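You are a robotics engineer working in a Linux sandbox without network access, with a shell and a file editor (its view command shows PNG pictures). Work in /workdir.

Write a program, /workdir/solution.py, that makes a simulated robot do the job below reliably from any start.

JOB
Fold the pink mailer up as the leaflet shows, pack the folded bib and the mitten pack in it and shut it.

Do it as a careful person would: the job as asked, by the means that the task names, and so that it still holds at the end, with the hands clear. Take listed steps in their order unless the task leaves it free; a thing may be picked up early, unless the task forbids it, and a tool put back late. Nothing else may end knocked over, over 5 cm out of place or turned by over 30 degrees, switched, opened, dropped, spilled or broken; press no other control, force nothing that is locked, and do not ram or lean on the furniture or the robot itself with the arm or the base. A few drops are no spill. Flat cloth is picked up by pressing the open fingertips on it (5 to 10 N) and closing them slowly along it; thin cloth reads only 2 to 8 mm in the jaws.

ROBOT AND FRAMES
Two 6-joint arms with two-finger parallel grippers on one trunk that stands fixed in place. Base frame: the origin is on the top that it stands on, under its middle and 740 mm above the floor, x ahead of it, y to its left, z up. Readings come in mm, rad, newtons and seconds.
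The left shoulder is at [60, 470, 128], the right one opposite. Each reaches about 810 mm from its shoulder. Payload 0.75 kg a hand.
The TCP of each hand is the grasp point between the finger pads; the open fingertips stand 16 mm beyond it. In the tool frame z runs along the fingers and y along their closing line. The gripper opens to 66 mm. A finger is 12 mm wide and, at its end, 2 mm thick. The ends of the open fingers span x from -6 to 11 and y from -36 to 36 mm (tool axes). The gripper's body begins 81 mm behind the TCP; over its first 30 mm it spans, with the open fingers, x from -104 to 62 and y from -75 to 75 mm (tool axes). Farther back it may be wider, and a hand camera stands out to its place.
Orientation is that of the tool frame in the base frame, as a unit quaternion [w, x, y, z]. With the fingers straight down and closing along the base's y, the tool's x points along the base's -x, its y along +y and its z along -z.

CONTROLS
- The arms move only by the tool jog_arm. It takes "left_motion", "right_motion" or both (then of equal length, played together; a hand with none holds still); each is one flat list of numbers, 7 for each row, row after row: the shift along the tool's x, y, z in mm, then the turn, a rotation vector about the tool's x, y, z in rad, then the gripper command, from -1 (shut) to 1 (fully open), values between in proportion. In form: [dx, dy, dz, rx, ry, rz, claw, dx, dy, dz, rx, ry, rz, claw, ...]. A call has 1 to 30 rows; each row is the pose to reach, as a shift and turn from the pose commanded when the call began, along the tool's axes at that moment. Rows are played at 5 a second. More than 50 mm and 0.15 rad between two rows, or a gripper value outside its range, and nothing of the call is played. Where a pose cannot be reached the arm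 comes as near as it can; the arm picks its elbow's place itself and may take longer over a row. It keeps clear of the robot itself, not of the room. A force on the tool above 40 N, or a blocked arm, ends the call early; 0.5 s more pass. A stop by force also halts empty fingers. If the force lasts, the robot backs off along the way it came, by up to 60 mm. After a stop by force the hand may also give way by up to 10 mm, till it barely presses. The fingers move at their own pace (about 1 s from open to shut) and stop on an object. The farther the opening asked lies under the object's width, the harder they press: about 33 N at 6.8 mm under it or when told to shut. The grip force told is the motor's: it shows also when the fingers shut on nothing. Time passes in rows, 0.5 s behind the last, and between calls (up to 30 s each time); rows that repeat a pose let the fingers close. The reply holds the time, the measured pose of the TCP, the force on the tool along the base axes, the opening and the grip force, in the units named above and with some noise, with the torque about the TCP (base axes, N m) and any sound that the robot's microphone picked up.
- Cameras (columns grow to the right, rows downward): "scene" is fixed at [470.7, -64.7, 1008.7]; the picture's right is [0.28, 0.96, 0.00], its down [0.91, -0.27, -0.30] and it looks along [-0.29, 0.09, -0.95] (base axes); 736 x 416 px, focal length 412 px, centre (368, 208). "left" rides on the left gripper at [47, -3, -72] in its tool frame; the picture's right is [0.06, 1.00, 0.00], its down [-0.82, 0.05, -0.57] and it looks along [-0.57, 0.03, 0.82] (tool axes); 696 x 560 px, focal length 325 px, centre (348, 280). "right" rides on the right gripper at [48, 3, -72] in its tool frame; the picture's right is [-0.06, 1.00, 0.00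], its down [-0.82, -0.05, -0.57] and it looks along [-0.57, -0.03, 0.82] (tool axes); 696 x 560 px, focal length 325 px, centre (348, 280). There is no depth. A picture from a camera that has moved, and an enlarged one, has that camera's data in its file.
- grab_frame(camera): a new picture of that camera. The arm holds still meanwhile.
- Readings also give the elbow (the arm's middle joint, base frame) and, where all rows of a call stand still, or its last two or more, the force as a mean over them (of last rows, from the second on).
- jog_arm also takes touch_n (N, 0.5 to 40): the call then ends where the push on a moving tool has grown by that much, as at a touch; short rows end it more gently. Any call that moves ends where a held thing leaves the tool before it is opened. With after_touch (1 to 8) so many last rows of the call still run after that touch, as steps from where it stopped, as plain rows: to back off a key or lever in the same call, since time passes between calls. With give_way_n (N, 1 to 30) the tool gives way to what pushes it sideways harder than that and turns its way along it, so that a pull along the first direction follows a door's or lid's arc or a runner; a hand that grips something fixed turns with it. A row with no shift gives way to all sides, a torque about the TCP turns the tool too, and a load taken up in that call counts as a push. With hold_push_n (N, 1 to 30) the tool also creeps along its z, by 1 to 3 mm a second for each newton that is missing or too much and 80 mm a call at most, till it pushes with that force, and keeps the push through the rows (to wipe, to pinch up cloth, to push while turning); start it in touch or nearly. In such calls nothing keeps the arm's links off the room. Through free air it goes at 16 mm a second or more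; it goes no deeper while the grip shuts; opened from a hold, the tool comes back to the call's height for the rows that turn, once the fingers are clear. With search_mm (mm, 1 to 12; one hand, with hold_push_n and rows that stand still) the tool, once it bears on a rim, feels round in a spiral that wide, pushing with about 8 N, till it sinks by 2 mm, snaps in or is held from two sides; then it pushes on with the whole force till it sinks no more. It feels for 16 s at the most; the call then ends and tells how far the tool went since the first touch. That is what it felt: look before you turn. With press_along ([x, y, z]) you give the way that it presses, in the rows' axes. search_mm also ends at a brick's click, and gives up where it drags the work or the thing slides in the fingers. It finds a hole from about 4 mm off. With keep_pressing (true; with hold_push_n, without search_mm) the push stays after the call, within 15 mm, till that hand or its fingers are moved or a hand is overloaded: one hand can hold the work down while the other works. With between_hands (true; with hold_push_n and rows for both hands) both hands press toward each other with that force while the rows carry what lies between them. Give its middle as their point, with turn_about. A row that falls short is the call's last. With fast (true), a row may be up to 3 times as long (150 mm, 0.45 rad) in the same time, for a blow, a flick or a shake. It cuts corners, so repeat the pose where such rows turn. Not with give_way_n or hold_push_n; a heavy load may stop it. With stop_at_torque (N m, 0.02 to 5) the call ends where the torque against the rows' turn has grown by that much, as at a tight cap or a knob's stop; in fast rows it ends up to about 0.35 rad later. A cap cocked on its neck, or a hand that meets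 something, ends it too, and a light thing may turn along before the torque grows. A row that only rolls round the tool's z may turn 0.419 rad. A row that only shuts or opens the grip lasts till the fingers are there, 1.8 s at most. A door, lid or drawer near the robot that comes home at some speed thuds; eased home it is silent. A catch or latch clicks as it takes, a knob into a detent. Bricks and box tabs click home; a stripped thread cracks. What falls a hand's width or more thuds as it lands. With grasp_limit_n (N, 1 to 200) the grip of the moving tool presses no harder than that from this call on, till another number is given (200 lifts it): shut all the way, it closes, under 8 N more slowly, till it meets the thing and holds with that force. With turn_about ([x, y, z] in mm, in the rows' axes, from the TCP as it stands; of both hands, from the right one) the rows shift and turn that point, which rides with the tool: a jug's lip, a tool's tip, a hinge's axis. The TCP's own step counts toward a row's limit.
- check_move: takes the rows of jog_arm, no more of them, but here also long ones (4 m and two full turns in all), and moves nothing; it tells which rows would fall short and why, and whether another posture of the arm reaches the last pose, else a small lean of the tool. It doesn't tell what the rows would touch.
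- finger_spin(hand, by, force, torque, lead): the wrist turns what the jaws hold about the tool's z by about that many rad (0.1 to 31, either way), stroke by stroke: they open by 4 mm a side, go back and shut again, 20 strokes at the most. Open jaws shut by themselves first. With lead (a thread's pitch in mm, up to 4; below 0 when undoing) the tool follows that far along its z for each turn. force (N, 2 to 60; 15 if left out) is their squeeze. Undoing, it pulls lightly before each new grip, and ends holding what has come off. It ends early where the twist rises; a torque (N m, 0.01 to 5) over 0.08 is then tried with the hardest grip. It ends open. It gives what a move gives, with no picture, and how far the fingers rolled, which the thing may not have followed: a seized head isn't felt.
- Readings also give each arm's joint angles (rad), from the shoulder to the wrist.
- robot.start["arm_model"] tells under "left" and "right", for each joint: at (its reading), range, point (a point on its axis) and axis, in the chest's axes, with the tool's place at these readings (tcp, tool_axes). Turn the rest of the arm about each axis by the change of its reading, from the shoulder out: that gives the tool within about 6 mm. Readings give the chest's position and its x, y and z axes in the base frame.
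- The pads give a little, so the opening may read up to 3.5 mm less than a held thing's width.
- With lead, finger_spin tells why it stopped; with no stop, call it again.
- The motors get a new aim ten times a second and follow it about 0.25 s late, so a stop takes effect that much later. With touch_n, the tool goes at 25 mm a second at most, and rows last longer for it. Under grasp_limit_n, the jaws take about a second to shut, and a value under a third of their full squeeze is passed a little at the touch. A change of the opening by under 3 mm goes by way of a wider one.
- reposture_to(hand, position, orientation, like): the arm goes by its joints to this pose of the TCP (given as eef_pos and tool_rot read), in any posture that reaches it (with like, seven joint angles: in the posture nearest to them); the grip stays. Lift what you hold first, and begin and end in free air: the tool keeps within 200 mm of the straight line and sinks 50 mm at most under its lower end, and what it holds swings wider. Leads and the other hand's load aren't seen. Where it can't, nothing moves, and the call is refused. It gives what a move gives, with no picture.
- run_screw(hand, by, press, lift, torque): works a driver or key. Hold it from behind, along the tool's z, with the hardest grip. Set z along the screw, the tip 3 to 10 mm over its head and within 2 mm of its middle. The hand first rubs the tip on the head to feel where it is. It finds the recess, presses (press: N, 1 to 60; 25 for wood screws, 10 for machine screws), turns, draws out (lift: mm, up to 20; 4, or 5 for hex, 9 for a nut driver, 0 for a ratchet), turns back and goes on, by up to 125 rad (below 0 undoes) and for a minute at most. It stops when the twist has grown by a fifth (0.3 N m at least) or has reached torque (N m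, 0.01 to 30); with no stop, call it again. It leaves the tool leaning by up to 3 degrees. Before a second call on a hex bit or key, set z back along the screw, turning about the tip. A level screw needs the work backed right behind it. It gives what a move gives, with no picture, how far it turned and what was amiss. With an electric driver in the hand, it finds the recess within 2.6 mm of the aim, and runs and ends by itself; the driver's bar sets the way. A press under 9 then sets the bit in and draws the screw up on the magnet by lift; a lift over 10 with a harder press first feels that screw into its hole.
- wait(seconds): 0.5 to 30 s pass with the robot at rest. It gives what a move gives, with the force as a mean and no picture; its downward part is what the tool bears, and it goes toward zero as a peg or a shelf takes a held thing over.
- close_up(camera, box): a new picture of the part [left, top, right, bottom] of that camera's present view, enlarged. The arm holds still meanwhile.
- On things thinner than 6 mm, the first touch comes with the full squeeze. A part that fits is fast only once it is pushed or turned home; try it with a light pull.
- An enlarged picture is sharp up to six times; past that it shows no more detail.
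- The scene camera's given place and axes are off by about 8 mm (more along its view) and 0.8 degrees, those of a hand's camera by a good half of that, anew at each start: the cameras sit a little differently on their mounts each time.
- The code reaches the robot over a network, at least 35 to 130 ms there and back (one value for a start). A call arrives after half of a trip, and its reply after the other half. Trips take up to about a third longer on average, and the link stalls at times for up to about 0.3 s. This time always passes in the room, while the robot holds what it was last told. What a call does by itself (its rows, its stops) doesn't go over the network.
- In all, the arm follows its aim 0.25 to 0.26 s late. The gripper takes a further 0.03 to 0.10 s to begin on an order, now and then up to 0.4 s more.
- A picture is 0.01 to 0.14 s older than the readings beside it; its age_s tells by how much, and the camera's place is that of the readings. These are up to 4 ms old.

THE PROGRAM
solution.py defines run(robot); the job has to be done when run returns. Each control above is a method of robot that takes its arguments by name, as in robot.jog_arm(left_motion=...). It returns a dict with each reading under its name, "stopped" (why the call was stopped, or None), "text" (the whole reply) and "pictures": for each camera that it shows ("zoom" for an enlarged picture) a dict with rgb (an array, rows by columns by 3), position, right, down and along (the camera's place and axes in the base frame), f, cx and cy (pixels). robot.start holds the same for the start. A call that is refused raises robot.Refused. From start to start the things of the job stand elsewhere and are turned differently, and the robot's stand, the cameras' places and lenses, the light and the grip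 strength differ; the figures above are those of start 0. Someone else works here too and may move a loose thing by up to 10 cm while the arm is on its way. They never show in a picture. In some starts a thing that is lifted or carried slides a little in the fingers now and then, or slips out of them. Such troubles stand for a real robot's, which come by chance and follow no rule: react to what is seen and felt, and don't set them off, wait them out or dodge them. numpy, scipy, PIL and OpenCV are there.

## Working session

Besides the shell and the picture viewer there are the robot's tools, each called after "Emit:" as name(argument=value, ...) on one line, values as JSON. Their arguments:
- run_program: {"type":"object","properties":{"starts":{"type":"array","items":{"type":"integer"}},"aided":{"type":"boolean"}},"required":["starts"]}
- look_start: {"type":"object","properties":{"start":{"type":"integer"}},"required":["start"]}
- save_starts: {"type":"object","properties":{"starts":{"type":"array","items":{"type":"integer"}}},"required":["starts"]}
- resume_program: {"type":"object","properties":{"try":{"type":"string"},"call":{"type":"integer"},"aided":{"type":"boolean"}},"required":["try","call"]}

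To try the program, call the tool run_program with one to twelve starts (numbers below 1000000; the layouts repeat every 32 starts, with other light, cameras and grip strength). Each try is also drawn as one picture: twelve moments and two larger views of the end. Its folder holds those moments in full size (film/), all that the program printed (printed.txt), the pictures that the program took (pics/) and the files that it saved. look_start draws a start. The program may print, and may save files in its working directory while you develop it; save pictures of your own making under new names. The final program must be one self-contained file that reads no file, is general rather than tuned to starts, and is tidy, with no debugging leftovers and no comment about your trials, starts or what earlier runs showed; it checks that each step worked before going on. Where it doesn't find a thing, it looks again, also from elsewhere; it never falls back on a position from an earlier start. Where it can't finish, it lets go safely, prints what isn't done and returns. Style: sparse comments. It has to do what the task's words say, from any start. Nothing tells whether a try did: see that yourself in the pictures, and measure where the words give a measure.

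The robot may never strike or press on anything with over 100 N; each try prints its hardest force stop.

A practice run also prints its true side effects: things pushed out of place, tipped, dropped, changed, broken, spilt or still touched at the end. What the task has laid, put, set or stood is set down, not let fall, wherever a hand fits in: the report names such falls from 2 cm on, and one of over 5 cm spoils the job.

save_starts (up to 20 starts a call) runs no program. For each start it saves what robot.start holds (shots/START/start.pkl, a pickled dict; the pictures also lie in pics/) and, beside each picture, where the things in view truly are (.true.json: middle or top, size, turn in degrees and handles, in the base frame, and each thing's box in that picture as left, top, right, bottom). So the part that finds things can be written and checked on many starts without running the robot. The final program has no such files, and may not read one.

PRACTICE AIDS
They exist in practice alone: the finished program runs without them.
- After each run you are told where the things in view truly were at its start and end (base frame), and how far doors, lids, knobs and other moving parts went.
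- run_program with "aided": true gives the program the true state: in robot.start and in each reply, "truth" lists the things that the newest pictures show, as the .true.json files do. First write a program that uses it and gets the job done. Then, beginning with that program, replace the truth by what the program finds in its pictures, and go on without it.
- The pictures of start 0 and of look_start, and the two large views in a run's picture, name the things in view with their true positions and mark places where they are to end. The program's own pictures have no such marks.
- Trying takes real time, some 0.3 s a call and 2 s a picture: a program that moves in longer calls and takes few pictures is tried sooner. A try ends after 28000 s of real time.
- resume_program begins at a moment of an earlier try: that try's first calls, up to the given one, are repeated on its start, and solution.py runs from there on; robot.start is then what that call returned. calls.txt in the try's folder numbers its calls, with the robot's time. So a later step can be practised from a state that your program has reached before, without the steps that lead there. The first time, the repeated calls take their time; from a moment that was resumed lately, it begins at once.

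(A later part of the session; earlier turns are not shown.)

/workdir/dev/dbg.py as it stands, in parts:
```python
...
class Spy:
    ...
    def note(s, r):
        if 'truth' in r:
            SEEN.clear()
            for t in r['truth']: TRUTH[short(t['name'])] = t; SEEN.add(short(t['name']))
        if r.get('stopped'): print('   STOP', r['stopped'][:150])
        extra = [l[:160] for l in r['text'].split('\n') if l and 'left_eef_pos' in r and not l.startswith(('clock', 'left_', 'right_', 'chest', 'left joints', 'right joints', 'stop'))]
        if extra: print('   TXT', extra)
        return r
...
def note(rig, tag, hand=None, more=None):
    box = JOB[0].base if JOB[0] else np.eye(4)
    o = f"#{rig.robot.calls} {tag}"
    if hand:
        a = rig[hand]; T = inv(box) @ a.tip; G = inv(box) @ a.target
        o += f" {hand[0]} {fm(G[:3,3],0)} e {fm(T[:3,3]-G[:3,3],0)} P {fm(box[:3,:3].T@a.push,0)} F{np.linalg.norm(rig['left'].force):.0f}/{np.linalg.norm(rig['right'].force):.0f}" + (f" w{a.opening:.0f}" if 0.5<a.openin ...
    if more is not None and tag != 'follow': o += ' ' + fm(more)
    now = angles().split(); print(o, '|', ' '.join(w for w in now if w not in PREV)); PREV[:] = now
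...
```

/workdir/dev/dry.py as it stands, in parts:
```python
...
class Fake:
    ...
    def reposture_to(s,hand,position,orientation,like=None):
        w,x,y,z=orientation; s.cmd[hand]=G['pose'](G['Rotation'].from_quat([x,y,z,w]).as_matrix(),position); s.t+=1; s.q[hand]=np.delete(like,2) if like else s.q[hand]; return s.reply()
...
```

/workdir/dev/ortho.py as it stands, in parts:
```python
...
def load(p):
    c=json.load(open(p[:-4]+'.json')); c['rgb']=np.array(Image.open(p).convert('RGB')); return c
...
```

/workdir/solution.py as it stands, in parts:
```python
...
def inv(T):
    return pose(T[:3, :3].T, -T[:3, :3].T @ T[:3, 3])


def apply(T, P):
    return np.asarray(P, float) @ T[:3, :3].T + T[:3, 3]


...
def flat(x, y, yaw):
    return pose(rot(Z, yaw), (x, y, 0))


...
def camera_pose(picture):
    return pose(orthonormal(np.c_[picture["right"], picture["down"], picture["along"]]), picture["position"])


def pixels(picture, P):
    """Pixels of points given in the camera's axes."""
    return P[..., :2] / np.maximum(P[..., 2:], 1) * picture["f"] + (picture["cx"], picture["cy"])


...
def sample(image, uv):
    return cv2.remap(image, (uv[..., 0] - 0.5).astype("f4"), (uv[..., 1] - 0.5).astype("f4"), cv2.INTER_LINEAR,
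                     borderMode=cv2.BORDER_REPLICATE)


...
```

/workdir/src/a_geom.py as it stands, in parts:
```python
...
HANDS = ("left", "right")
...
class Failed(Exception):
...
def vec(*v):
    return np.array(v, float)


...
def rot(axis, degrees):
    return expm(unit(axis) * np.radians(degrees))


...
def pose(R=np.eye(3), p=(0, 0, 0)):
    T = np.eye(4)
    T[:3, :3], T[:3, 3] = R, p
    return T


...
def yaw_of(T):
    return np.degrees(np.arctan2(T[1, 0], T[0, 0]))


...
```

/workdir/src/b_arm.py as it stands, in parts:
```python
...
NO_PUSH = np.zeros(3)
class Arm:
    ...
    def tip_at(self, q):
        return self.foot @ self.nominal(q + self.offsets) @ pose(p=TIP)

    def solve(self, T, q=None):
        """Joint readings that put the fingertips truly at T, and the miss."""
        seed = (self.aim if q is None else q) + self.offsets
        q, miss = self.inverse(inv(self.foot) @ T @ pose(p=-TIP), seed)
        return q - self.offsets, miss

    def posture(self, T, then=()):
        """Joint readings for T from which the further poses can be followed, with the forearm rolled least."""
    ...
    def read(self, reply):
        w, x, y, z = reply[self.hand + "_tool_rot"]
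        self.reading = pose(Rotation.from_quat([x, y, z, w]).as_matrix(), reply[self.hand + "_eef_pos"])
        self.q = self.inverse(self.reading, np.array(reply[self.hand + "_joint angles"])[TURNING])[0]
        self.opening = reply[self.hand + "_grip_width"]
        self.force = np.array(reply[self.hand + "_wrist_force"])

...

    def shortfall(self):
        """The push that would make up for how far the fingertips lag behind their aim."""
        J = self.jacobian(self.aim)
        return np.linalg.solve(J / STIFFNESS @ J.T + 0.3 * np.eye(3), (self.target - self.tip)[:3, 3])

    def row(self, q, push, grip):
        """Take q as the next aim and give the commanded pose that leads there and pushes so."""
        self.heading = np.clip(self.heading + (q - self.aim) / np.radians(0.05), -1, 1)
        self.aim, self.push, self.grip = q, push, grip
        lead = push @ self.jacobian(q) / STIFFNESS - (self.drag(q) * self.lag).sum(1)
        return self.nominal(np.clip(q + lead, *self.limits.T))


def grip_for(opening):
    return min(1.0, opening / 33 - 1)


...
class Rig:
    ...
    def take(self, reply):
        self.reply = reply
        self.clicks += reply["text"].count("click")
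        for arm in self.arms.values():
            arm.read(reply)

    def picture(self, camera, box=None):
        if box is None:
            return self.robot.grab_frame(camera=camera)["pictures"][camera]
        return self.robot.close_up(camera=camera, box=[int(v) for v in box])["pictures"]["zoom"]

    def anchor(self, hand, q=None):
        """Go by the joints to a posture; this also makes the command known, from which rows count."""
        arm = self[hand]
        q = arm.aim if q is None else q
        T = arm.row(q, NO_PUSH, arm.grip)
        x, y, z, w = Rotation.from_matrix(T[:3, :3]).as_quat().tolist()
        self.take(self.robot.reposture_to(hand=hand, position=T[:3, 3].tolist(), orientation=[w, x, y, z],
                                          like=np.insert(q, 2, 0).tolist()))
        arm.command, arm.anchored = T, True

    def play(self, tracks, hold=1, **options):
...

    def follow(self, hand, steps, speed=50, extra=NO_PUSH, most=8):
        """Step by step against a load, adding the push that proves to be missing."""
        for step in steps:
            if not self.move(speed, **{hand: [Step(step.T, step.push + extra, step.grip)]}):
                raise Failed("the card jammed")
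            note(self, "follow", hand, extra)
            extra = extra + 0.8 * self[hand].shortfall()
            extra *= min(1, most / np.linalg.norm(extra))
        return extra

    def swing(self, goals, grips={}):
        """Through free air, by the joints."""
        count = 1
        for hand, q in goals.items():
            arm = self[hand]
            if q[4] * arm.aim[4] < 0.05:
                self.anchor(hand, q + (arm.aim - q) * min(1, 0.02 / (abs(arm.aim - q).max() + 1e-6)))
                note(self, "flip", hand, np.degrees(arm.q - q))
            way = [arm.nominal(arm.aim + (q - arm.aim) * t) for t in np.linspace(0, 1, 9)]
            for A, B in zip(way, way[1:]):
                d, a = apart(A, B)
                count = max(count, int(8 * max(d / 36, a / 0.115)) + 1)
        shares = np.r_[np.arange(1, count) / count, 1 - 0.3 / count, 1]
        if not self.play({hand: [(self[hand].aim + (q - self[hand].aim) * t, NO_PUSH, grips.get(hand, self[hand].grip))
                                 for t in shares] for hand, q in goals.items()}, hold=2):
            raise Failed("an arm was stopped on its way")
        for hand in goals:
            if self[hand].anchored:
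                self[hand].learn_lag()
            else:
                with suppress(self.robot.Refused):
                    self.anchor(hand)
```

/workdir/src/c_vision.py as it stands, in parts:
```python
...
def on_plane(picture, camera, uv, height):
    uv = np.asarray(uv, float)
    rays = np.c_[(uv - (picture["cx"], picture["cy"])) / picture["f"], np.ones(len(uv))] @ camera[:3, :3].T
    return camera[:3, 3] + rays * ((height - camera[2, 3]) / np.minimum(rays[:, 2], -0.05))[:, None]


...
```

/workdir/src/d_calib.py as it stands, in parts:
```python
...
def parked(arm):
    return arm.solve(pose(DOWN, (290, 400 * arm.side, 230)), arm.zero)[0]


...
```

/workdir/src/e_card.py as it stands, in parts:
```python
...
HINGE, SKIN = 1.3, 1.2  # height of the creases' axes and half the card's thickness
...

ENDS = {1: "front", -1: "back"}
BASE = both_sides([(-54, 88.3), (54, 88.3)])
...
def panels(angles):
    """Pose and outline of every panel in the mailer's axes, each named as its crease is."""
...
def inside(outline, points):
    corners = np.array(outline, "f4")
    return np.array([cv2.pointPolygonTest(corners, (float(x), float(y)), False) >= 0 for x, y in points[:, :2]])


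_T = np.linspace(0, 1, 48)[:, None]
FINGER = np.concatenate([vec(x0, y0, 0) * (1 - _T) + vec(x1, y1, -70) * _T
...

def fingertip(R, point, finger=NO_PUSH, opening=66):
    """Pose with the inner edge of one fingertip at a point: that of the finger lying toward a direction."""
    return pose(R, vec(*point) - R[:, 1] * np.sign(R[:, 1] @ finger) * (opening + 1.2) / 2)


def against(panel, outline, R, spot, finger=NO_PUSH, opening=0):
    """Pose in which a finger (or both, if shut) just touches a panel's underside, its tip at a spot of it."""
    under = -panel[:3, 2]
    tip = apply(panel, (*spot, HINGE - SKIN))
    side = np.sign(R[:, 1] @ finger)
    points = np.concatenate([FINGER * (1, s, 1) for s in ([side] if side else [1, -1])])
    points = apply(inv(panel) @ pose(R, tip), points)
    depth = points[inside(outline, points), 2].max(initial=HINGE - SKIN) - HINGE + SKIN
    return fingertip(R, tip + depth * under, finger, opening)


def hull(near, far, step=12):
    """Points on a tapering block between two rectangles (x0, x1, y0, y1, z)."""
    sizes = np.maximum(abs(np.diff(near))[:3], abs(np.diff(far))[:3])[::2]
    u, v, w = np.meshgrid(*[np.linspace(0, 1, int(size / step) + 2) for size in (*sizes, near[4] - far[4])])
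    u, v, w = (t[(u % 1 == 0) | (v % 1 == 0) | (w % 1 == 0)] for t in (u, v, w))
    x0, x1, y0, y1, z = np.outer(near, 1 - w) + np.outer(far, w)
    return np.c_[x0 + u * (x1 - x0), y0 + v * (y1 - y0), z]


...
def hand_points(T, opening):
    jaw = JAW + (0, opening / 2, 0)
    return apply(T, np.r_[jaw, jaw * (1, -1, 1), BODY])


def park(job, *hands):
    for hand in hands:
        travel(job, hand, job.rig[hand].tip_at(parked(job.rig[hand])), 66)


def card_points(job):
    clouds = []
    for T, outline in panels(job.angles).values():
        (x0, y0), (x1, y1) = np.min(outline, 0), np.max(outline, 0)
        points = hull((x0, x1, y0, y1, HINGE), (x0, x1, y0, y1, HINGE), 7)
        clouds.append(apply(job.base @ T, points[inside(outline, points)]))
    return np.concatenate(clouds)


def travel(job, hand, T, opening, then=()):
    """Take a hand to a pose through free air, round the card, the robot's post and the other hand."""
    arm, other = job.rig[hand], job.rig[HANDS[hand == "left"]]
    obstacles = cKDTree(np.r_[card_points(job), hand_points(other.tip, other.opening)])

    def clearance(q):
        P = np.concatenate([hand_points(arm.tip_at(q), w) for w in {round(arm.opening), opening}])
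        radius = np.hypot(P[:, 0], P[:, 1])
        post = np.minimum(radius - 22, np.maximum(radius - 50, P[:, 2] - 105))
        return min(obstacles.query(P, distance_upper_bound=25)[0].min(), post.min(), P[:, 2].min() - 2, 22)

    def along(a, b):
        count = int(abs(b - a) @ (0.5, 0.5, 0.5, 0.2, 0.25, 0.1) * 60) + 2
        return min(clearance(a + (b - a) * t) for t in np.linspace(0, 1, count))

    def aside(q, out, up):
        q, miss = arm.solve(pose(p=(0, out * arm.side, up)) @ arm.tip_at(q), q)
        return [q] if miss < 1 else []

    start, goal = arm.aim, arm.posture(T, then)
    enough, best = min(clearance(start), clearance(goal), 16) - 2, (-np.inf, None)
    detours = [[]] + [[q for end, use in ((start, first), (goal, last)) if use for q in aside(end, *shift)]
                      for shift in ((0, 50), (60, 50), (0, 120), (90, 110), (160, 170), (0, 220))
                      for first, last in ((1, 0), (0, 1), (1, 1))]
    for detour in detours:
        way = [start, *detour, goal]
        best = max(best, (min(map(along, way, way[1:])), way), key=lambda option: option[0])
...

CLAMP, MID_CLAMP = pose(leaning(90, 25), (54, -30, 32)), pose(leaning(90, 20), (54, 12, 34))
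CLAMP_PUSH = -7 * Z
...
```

View /tmp/a.png

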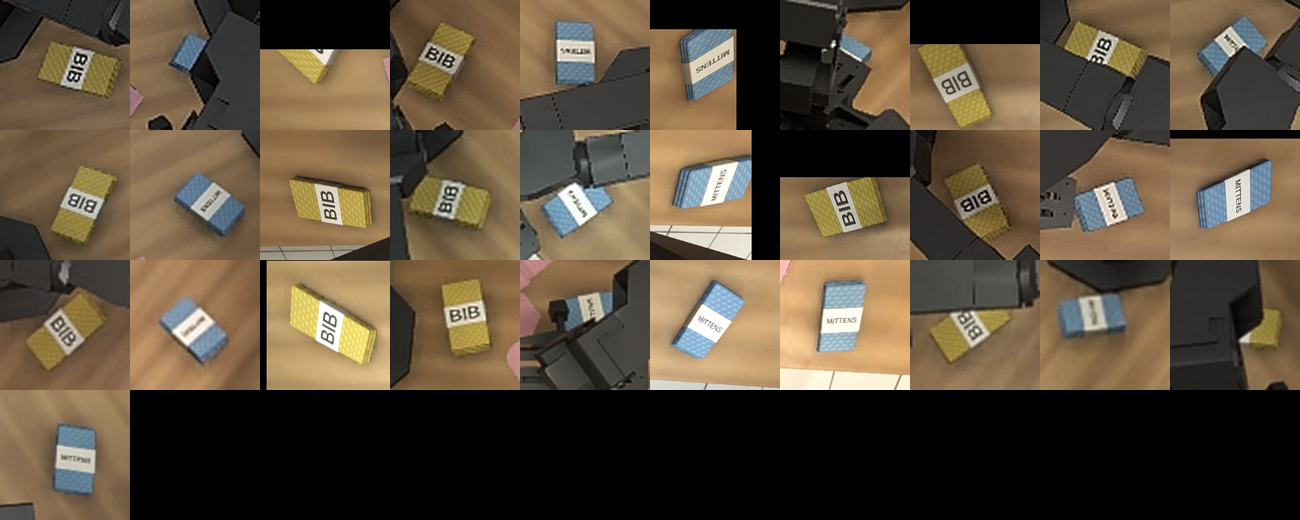

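```bash
cd /workdir; cat > dev/o4.py <<'E'
import pickle,numpy as np,cv2,runpy
G=runpy.run_path('solution.py'); globals().update({k:v for k,v in G.items() if not k.startswith('__')})
ims=[]
for s in (29,17,21,8):
    p=pickle.load(open(f'shots/{s}/start.pkl','rb'))['pictures']['scene']; cam=camera_pose(p)
    xs,ys=np.meshgrid(np.arange(-120,440,2.),np.arange(-640,640,2.),indexing='ij')
    im=sample(p['rgb'],pixels(p,apply(inv(cam),np.dstack([xs,ys,xs*0]))))
    im=np.clip(im*1.5,0,255).astype('u1')
    for sd in(1,-1):
        c=(int((470*sd+640)/2),90); cv2.circle(im,c,50,(0,255,0),1); cv2.circle(im,c,2,(0,255,0),1)
        cv2.rectangle(im,(int((424*sd+640)/2),int((190+120)/2)),(int((476*sd+640)/2),int((290+120)/2)),(255,0,0),1)
    cv2.circle(im,(320,60),25,(0,255,0),1); ims.append(im)
cv2.imwrite('/tmp/a.png',np.vstack([np.hstack(ims[:2]),np.hstack(ims[2:])])[...,::-1])
E
python3 dev/o4.py
```

```text
(no output)
```

View /tmp/a.png

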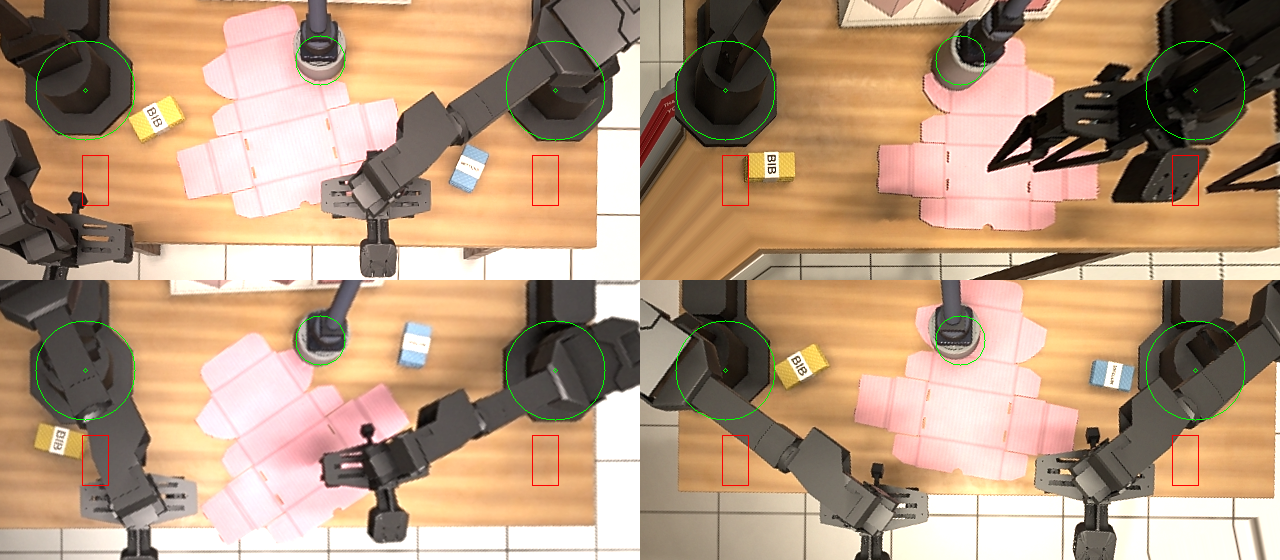

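```bash
cd /workdir; cat > dev/o5.py <<'E'
import pickle,json,numpy as np,cv2,runpy
G=runpy.run_path('solution.py'); globals().update({k:v for k,v in G.items() if not k.startswith('__')})
L=pickle.load(open('dev/layouts.pkl','rb')); C={'folded bib':[],'mitten pack':[]}
for s in range(32):
    d=pickle.load(open(f'shots/{s}/start.pkl','rb')); p=d['pictures']['scene']; cam=camera_pose(p)
    xs,ys=np.meshgrid(np.arange(100,520,2.),np.arange(-760,760,4.),indexing='ij')
    uv=pixels(p,apply(inv(cam),np.dstack([xs,ys,xs*0]))); im=sample(p['rgb'],uv).astype(float)+8
    a,b=np.log(im[...,0]/im[...,1]),np.log(im[...,2]/im[...,1]); w=(a-b); ok=(xs<280)&(abs(ys)<450)&(b<-.15)
    wood=(w>0.7*np.median(w[ok]))&(b<-.15)
    prof=wood[:,abs(ys[0])<400].mean(1); e=xs[np.where(prof>0.1)[0].max(),0]
    py=wood[(xs[:,0]<290)].mean(0); yy=ys[0,py>0.15]
    o=f"{s} edge {e:.0f} base {L[s]['box'][0]:.0f} y {yy.min():.0f} {yy.max():.0f} wood {np.median(a[ok]):.2f} {np.median(b[ok]):.2f}"
    for k in C:
        if k in L[s]:
            x,y,yaw=L[s][k]; P=apply(flat(x,y,yaw),[(u*sg,v,18) for u in(24,28,32) for v in(-8,0,8) for sg in(1,-1)])
            c=sample(p['rgb'],pixels(p,apply(inv(cam),P))[None])[0].astype(float)+8; ca,cb=np.log(c[:,0]/c[:,1])-np.median(a[ok]),np.log(c[:,2]/c[:,1])-np.median(b[ok])
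            i=np.argsort(ca+cb if k[0]=='f' else ca-cb)[3]; o+=f" | {k[:3]} {ca[i]:.2f} {cb[i]:.2f}"
    print(o)
E
python3 dev/o5.py
```

```text
0 edge 382 base 220 y -528 668 wood 0.19 -0.27 | fol -0.01 -0.10 | mit -0.32 0.40
1 edge 426 base 287 y -580 728 wood 0.16 -0.30 | fol -0.07 -0.35 | mit -0.41 0.45
2 edge 452 base 265 y -592 756 wood 0.27 -0.34 | fol -0.21 0.26 | mit -0.47 0.48
3 edge 376 base 238 y -560 652 wood 0.24 -0.32 | fol -0.07 -0.40 | mit -0.39 0.41
4 edge 366 base 192 y -544 664 wood 0.25 -0.37 | fol -0.08 -0.36 | mit -0.46 0.47
5 edge 470 base 201 y -552 740 wood 0.21 -0.34 | fol -0.08 -0.38 | mit -0.46 0.49
6 edge 392 base 193 y -760 548 wood 0.26 -0.40 | mit -0.46 0.48
7 edge 362 base 219 y -644 756 wood 0.22 -0.32 | fol -0.07 -0.36 | mit -0.22 0.26
8 edge 308 base 162 y -564 628 wood 0.27 -0.38 | fol -0.03 -0.48 | mit -0.32 0.38
9 edge 354 base 191 y -652 548 wood 0.20 -0.32 | fol -0.08 -0.33 | mit -0.35 0.42
10 edge 394 base 240 y -656 544 wood 0.29 -0.39 | fol -0.07 -0.36 | mit -0.20 0.25
11 edge 366 base 176 y -608 644 wood 0.19 -0.33 | fol -0.07 -0.36 | mit -0.41 0.44
12 edge 338 base 159 y -660 556 wood 0.20 -0.28 | fol -0.09 -0.28 | mit -0.19 0.25
13 edge 356 base 187 y -548 652 wood 0.23 -0.31 | fol -0.10 -0.35 | mit -0.46 0.47
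14 edge 316 base 150 y -760 756 wood 0.24 -0.39 | fol -0.08 -0.37 | mit -0.45 0.48
15 edge 384 base 172 y -544 648 wood 0.16 -0.32 | fol -0.08 -0.36 | mit -0.25 0.35
16 edge 374 base 171 y -684 516 wood 0.22 -0.33 | fol -0.22 0.28 | mit -0.20 0.27
17 edge 458 base 217 y -636 656 wood 0.28 -0.40 | fol -0.09 -0.37
18 edge 380 base 254 y -540 656 wood 0.26 -0.33 | fol -0.07 -0.37 | mit -0.46 0.47
19 edge 316 base 188 y -600 584 wood 0.26 -0.36 | fol -0.06 -0.39 | mit -0.43 0.45
20 edge 304 base 152 y -580 732 wood 0.27 -0.39 | fol 0.02 -0.06 | mit -0.20 0.26
21 edge 370 base 245 y -652 544 wood 0.25 -0.30 | fol -0.05 -0.41 | mit -0.45 0.43
22 edge 368 base 198 y -540 652 wood 0.26 -0.37 | fol -0.06 -0.40 | mit -0.42 0.45
23 edge 376 base 183 y -632 568 wood 0.18 -0.32 | fol -0.08 -0.31 | mit -0.39 0.43
24 edge 352 base 247 y -624 552 wood 0.24 -0.38 | fol -0.10 -0.34 | mit -0.34 0.41
25 edge 380 base 213 y -560 640 wood 0.20 -0.31 | fol -0.09 -0.34 | mit -0.38 0.42
26 edge 484 base 204 y -616 644 wood 0.19 -0.29 | mit -0.36 0.29
27 edge 358 base 214 y -652 548 wood 0.22 -0.36 | fol -0.08 -0.36 | mit -0.27 0.33
28 edge 354 base 176 y -652 548 wood 0.22 -0.31 | fol -0.21 0.27 | mit -0.46 0.45
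29 edge 372 base 184 y -616 552 wood 0.30 -0.37 | fol -0.08 -0.37 | mit -0.45 0.48
30 edge 364 base 172 y -540 440 wood 0.20 -0.30 | fol -0.08 -0.22 | mit -0.44 0.44
31 edge 318 base 169 y -540 660 wood 0.24 -0.34 | fol -0.07 -0.38 | mit -0.43 0.47
```

```bash
cd /workdir; python3 - <<'E'
s=open('src/e_card.py').read()
a=s.index("def park(job"); b=s.index("CLAMP, MID_CLAMP")
s=s[:a]+'''def park(job, *hands):
    for hand in sorted(hands, key=lambda hand: job.rig[hand].aim[4] < 0):
        arm = job.rig[hand]
        if abs(arm.aim - parked(arm)).max() > 0.02:
            travel(job, hand, arm.tip_at(parked(arm)), 66)


def things_points(job):
    clouds = []
    for T, outline in panels(job.angles).values():
        (x0, y0), (x1, y1) = np.min(outline, 0), np.max(outline, 0)
        points = hull((x0, x1, y0, y1, HINGE), (x0, x1, y0, y1, HINGE), 7)
        clouds.append(apply(job.base @ T, points[inside(outline, points)]))
    for name, T in job.packs.items():
        x, y, z = PACKS[name] / 2
        clouds.append(apply(T, hull((-x, x, -y, y, 2 * z), (-x, x, -y, y, 2 * z))))
    return np.concatenate(clouds)


def fixture_gap(P):
    """Distance of points from the robot's post and the feet of its arms."""
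    gaps = [np.maximum(np.hypot(P[:, 0] - x, abs(P[:, 1]) - y) - radius, P[:, 2] - top) for x, y, radius, top in (
        (0, 0, 22, 2000), (0, 0, 50, 105), (60, 470, 104, 18), (60, 470, 62, 190))]
    return np.min(gaps)


def travel(job, hand, T, opening, then=(), wide=False):
    """Take a hand to a pose through free air, round the things, the robot's post and the other hand."""
    arm, other = job.rig[hand], job.rig[HANDS[hand == "left"]]
    obstacles = cKDTree(np.r_[things_points(job), hand_points(other.tip, other.opening)])

    def clearance(q):
        P = np.concatenate([hand_points(arm.tip_at(q), w) for w in {round(arm.opening), opening}])
        return min(obstacles.query(P, distance_upper_bound=25)[0].min(), fixture_gap(P), P[:, 2].min() - 2, 22)

    def along(a, b):
        count = int(abs(b - a) @ (0.5, 0.5, 0.5, 0.2, 0.25, 0.1) * 60) + 2
        return min(clearance(a + (b - a) * t) for t in np.linspace(0, 1, count))

    def aside(q, out, up):
        q, miss = arm.solve(pose(p=(0, out * arm.side, up)) @ arm.tip_at(q), q)
        return [q] if miss < 1 else []

    def detours():
        if not wide:
            yield []
        for shift in ((0, 50), (60, 50), (0, 120), (90, 110), (0, 220), (160, 170))[5 * wide:]:
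            first, last = aside(start, *shift), aside(goal, *shift)
            yield from (first, last, first + last)[2 * wide:]

    start, goal = arm.aim, arm.posture(T, then)
    enough, best = min(clearance(start), clearance(goal), 16) - 2, (-np.inf, None)
    for detour in detours():
        way = [start, *detour, goal]
        best = max(best, (min(map(along, way, way[1:])), way), key=lambda option: option[0])
        if best[0] >= enough:
            break
    if best[0] < max(enough, 5): note(job.rig, "TIGHT", hand, np.r_[best[0], enough])
    try:
        for q in best[1][1:]:
            job.rig.swing({hand: q}, {hand: grip_for(opening)})
    except job.robot.Refused:
        if wide:
            raise Failed(f"the {hand} arm finds no way")
        travel(job, hand, T, opening, then, wide=True)


'''+s[b:]
s=s.replace('''ENDS = {1: "front", -1: "back"}''','''PACKS = {"bib": vec(100, 52, 18), "mitten pack": vec(85, 50, 18)}
ENDS = {1: "front", -1: "back"}''')
a=s.index("def against("); b=s.index("def hull(")
s=s[:a]+s[b:]
a=s.index("_T = np.linspace"); b=s.index("def fingertip(")
s=s[:a]+s[b:]
open('src/e_card.py','w').write(s)

s=open('src/b_arm.py').read()
s=s.replace('''        T = arm.row(q, NO_PUSH, arm.grip)
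        x, y, z, w = Rotation.from_matrix(T[:3, :3]).as_quat().tolist()
        self.take(self.robot.reposture_to(hand=hand, position=T[:3, 3].tolist(), orientation=[w, x, y, z],
                                          like=np.insert(q, 2, 0).tolist()))
        arm.command, arm.anchored = T, True
''','''        before, T = (arm.aim, arm.heading), arm.row(q, NO_PUSH, arm.grip)
        x, y, z, w = Rotation.from_matrix(T[:3, :3]).as_quat().tolist()
        try:
            self.take(self.robot.reposture_to(hand=hand, position=T[:3, 3].tolist(), orientation=[w, x, y, z],
                                              like=np.insert(q, 2, 0).tolist()))
        except self.robot.Refused:
            arm.aim, arm.heading = before
            raise
        arm.command, arm.anchored = T, True
''')
a=s.index("    def follow("); b=s.index("    def swing(")
s=s[:a]+s[b:]
a=s.index("    def shortfall("); b=s.index("    def row(")
s=s[:a]+s[b:]
s=s.replace('''                note(self, "flip", hand, np.degrees(arm.q - q))\n''','')
open('src/b_arm.py','w').write(s)
E
cp src/f_fold.py dev/f_fold_v2.py
cat > src/c_vision_packs.tmp <<'E'
E
rm src/c_vision_packs.tmp
cat > src/g_pack.py <<'E'


# ---------------------------------------------------------------- the packs

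def climb(score, x, steps, rounds=5):
    """Raise a score by trying ever smaller changes of each number."""
    x, best = np.array(x, float), score(x)
    for scale in 0.5 ** np.arange(rounds):
        for _ in range(8):
            before = best
            for step in np.diag(steps) * scale:
                for trial in (x + step, x - step):
                    value = score(trial)
                    if value > best:
                        x, best = trial, value
                        break
            if best == before:
                break
    return x, best


def pack_colour(picture, camera, name):
    """Per pixel, about 1 for the pack's colour and 0 for wood; and where the view is free."""
    rgb = cv2.GaussianBlur(picture["rgb"].astype("f4"), (0, 0), 0.7) + 8
    a, b = np.log(rgb[..., 0] / rgb[..., 1]), np.log(rgb[..., 2] / rgb[..., 1])
    ground = on_plane(picture, camera, np.argwhere(np.ones_like(a))[:, ::-1], 0).reshape(rgb.shape)
    wood = (abs(ground[..., 0] - 150) < 150) & (abs(ground[..., 1]) < 520) & (b < -0.12) & (a > 0.05)
    a0, b0, light = [np.median(v[wood]) for v in (a, b, rgb.max(2))] if wood.sum() > 500 else (0.24, -0.34, 120)
    colour = (a0 + b0 - a - b) / 0.75 if name == "bib" else (b - a) / 0.7 + 0.15 * (a0 - b0) / 0.7
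    return np.clip(colour / (a0 - b0), 0, 1).astype("f4"), (rgb.max(2) > 0.5 * light) | (colour > 0.5 * (a0 - b0))


def find_pack(picture, camera, name, near=(160, 0), reach=600, floor=0):
    """Pose of a pack that lies flat, or None."""
    colour, free = pack_colour(picture, camera, name)
    length, width, height = PACKS[name] / 2
    offsets = np.arange(-reach - 70, reach + 70, 3.0)
    grid = np.dstack(np.meshgrid(near[0] + offsets, near[1] + offsets, floor + 1.6 * height, indexing="ij")).reshape(len(offsets), 3, -1)
    grid = np.moveaxis(grid, 1, 2)
    uv = pixels(picture, apply(inv(camera), grid))
    seen = (uv > 0).all(2) & (uv < colour.shape[::-1]).all(2) & (abs(grid[..., 0] - 160) < 360)
    plan = (sample((colour - 0.4) * free, uv) * seen).astype("f4")
    best = (-np.inf,)
    for yaw in range(0, 180, 6):
        u, v = abs(np.mgrid[-23:24, -23:24].transpose(1, 2, 0) * 3 @ rot(Z, yaw)[:2, :2]).transpose(2, 0, 1)
        ends, ring = (u > 17) & (u < length) & (v < width), (u < length + 12) & (v < width + 12)
        template = (ends / ends.sum() - (ring & ~ends) / (ring & ~ends).sum()).astype("f4")
        _, value, _, (j, i) = cv2.minMaxLoc(cv2.matchTemplate(plan, template, cv2.TM_CCORR))
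        best = max(best, (value, *grid[i + 23, j + 23, :2], yaw))

    def masked(x, margin=0):
        canvas = np.zeros(colour.shape, "u1")
        for end in (1, -1):
            block = [(u * end, v, floor + w) for u in (0.34 * length - margin, length + margin)
                     for v in (-width - margin, width + margin) for w in (0, 2 * height)]
            corners = pixels(picture, apply(inv(camera) @ flat(*x), block)) - 0.5
            cv2.fillConvexPoly(canvas, cv2.convexHull(np.round(corners * 8).astype("i4")), 1, shift=3)
        return (canvas > 0) & free

    if best[0] < 0.35 or not masked(best[1:], -4).any():
        return None
    level = np.median(colour[masked(best[1:], -4)])
    x, _ = climb(lambda x: (np.minimum(colour[masked(x)], level) - 0.55 * level).sum(), best[1:], (3, 3, 4))
    return pose(p=(0, 0, floor)) @ flat(*x)
E
cat > dev/items2.py <<'E'
import json,pickle,numpy as np,time,glob
g={}; exec(''.join(open(f).read() for f in sorted(glob.glob('src/[a-y]_*.py'))),g); globals().update(g)
for s in range(32):
    d=pickle.load(open(f'shots/{s}/start.pkl','rb')); T={}
    for cam in ('scene','left','right'):
        T.update({t['name']:t for t in json.load(open(f'shots/{s}/pics/000_{cam}.true.json'))['things']})
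    o=f'{s}'
    for cam in ('scene','left','right'):
        p=d['pictures'][cam]
        for n,tn in(('bib','folded bib'),('mitten pack','mitten pack')):
            t0=time.time(); P=find_pack(p,camera_pose(p),n)
            if P is not None:
                o+=f' | {cam[0]}{n[0]} '+(f"{P[0,3]-T[tn]['centre'][0]:.0f},{P[1,3]-T[tn]['centre'][1]:.0f},{(yaw_of(P)-T[tn]['yaw']+90)%180-90:.0f}" if tn in T else f'?{P[:2,3].round()}')
    print(o)
print(time.time()-t0)
E
python3 dev/items2.py
```

```text
0
1
2
3
4
5
6
7
8
9
10
11
12
13
14
15
16
17
18
19
20
21
22
23
24
25
26
27
28
29
30
31
0.1552600860595703
```

```bash
cd /workdir; python3 - <<'E'
s=open('src/g_pack.py').read()
s=s.replace('''indexing="ij")).reshape(len(offsets), 3, -1)
    grid = np.moveaxis(grid, 1, 2)
''','''indexing="ij"))
''')
open('src/g_pack.py','w').write(s)
E
python3 dev/items2.py
```

```text
0 | sb 11,16,2 | sm -38,-24,0
1 | sb 7,15,-2 | sm 6,6,2 | lm 69,-16,-2
2 | sm 5,3,-6
3 | sb 7,-19,0 | sm -2,-21,2
4 | sm -5,12,-5 | lm -5,-10,-1
5 | sb -2,-4,4 | sm -3,0,0
6
7 | sb -5,-3,-3 | rb 18,-29,-1
8 | sb -16,-13,0 | sm -4,-11,-2
9 | sb -15,-2,3 | sm -19,9,3
10 | sb 23,-10,0 | sm 25,-1,8
11 | sb -4,-11,2 | sm -7,-3,-3
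12 | sb 23,16,-2 | sm 21,9,2
13 | sb -14,-3,-0 | sm -12,1,3 | rb 12,3,-0
14 | sb 1,1,1 | sm -1,-3,-1
15 | sb 12,0,0 | sm 14,-1,-1
16 | sm -4,-24,-0 | lm -16,-6,5 | rb 14,-4,3
17 | sb 11,-0,-2
18 | sb 12,3,0 | sm 10,6,2 | lm 2,-0,0
19 | sb -1,-5,-0 | sm 2,-3,-1
20 | sb 37,13,0 | sm 32,8,0
21 | sb 7,-7,0 | sm 3,-7,0
22 | sb 2,4,-0 | sm 0,5,-1
23 | sb -0,14,0 | sm -1,20,0 | lm 7,1,-2 | rb 3,8,2
24 | sb -13,13,0
25 | sb 9,-10,0 | sm 10,-4,1 | lm -1,-12,1
26 | sm 1,-8,4 | lm -5,-11,-1
27 | sb -5,-5,0 | sm -21,5,5
28 | sm -13,2,1
29 | sb -12,-9,1 | sm -2,2,1
30 | sb -52,58,-11 | sm -8,11,2
31 | sb -4,1,1 | sm -8,7,-1 | lm 11,7,-1
0.1568441390991211
```

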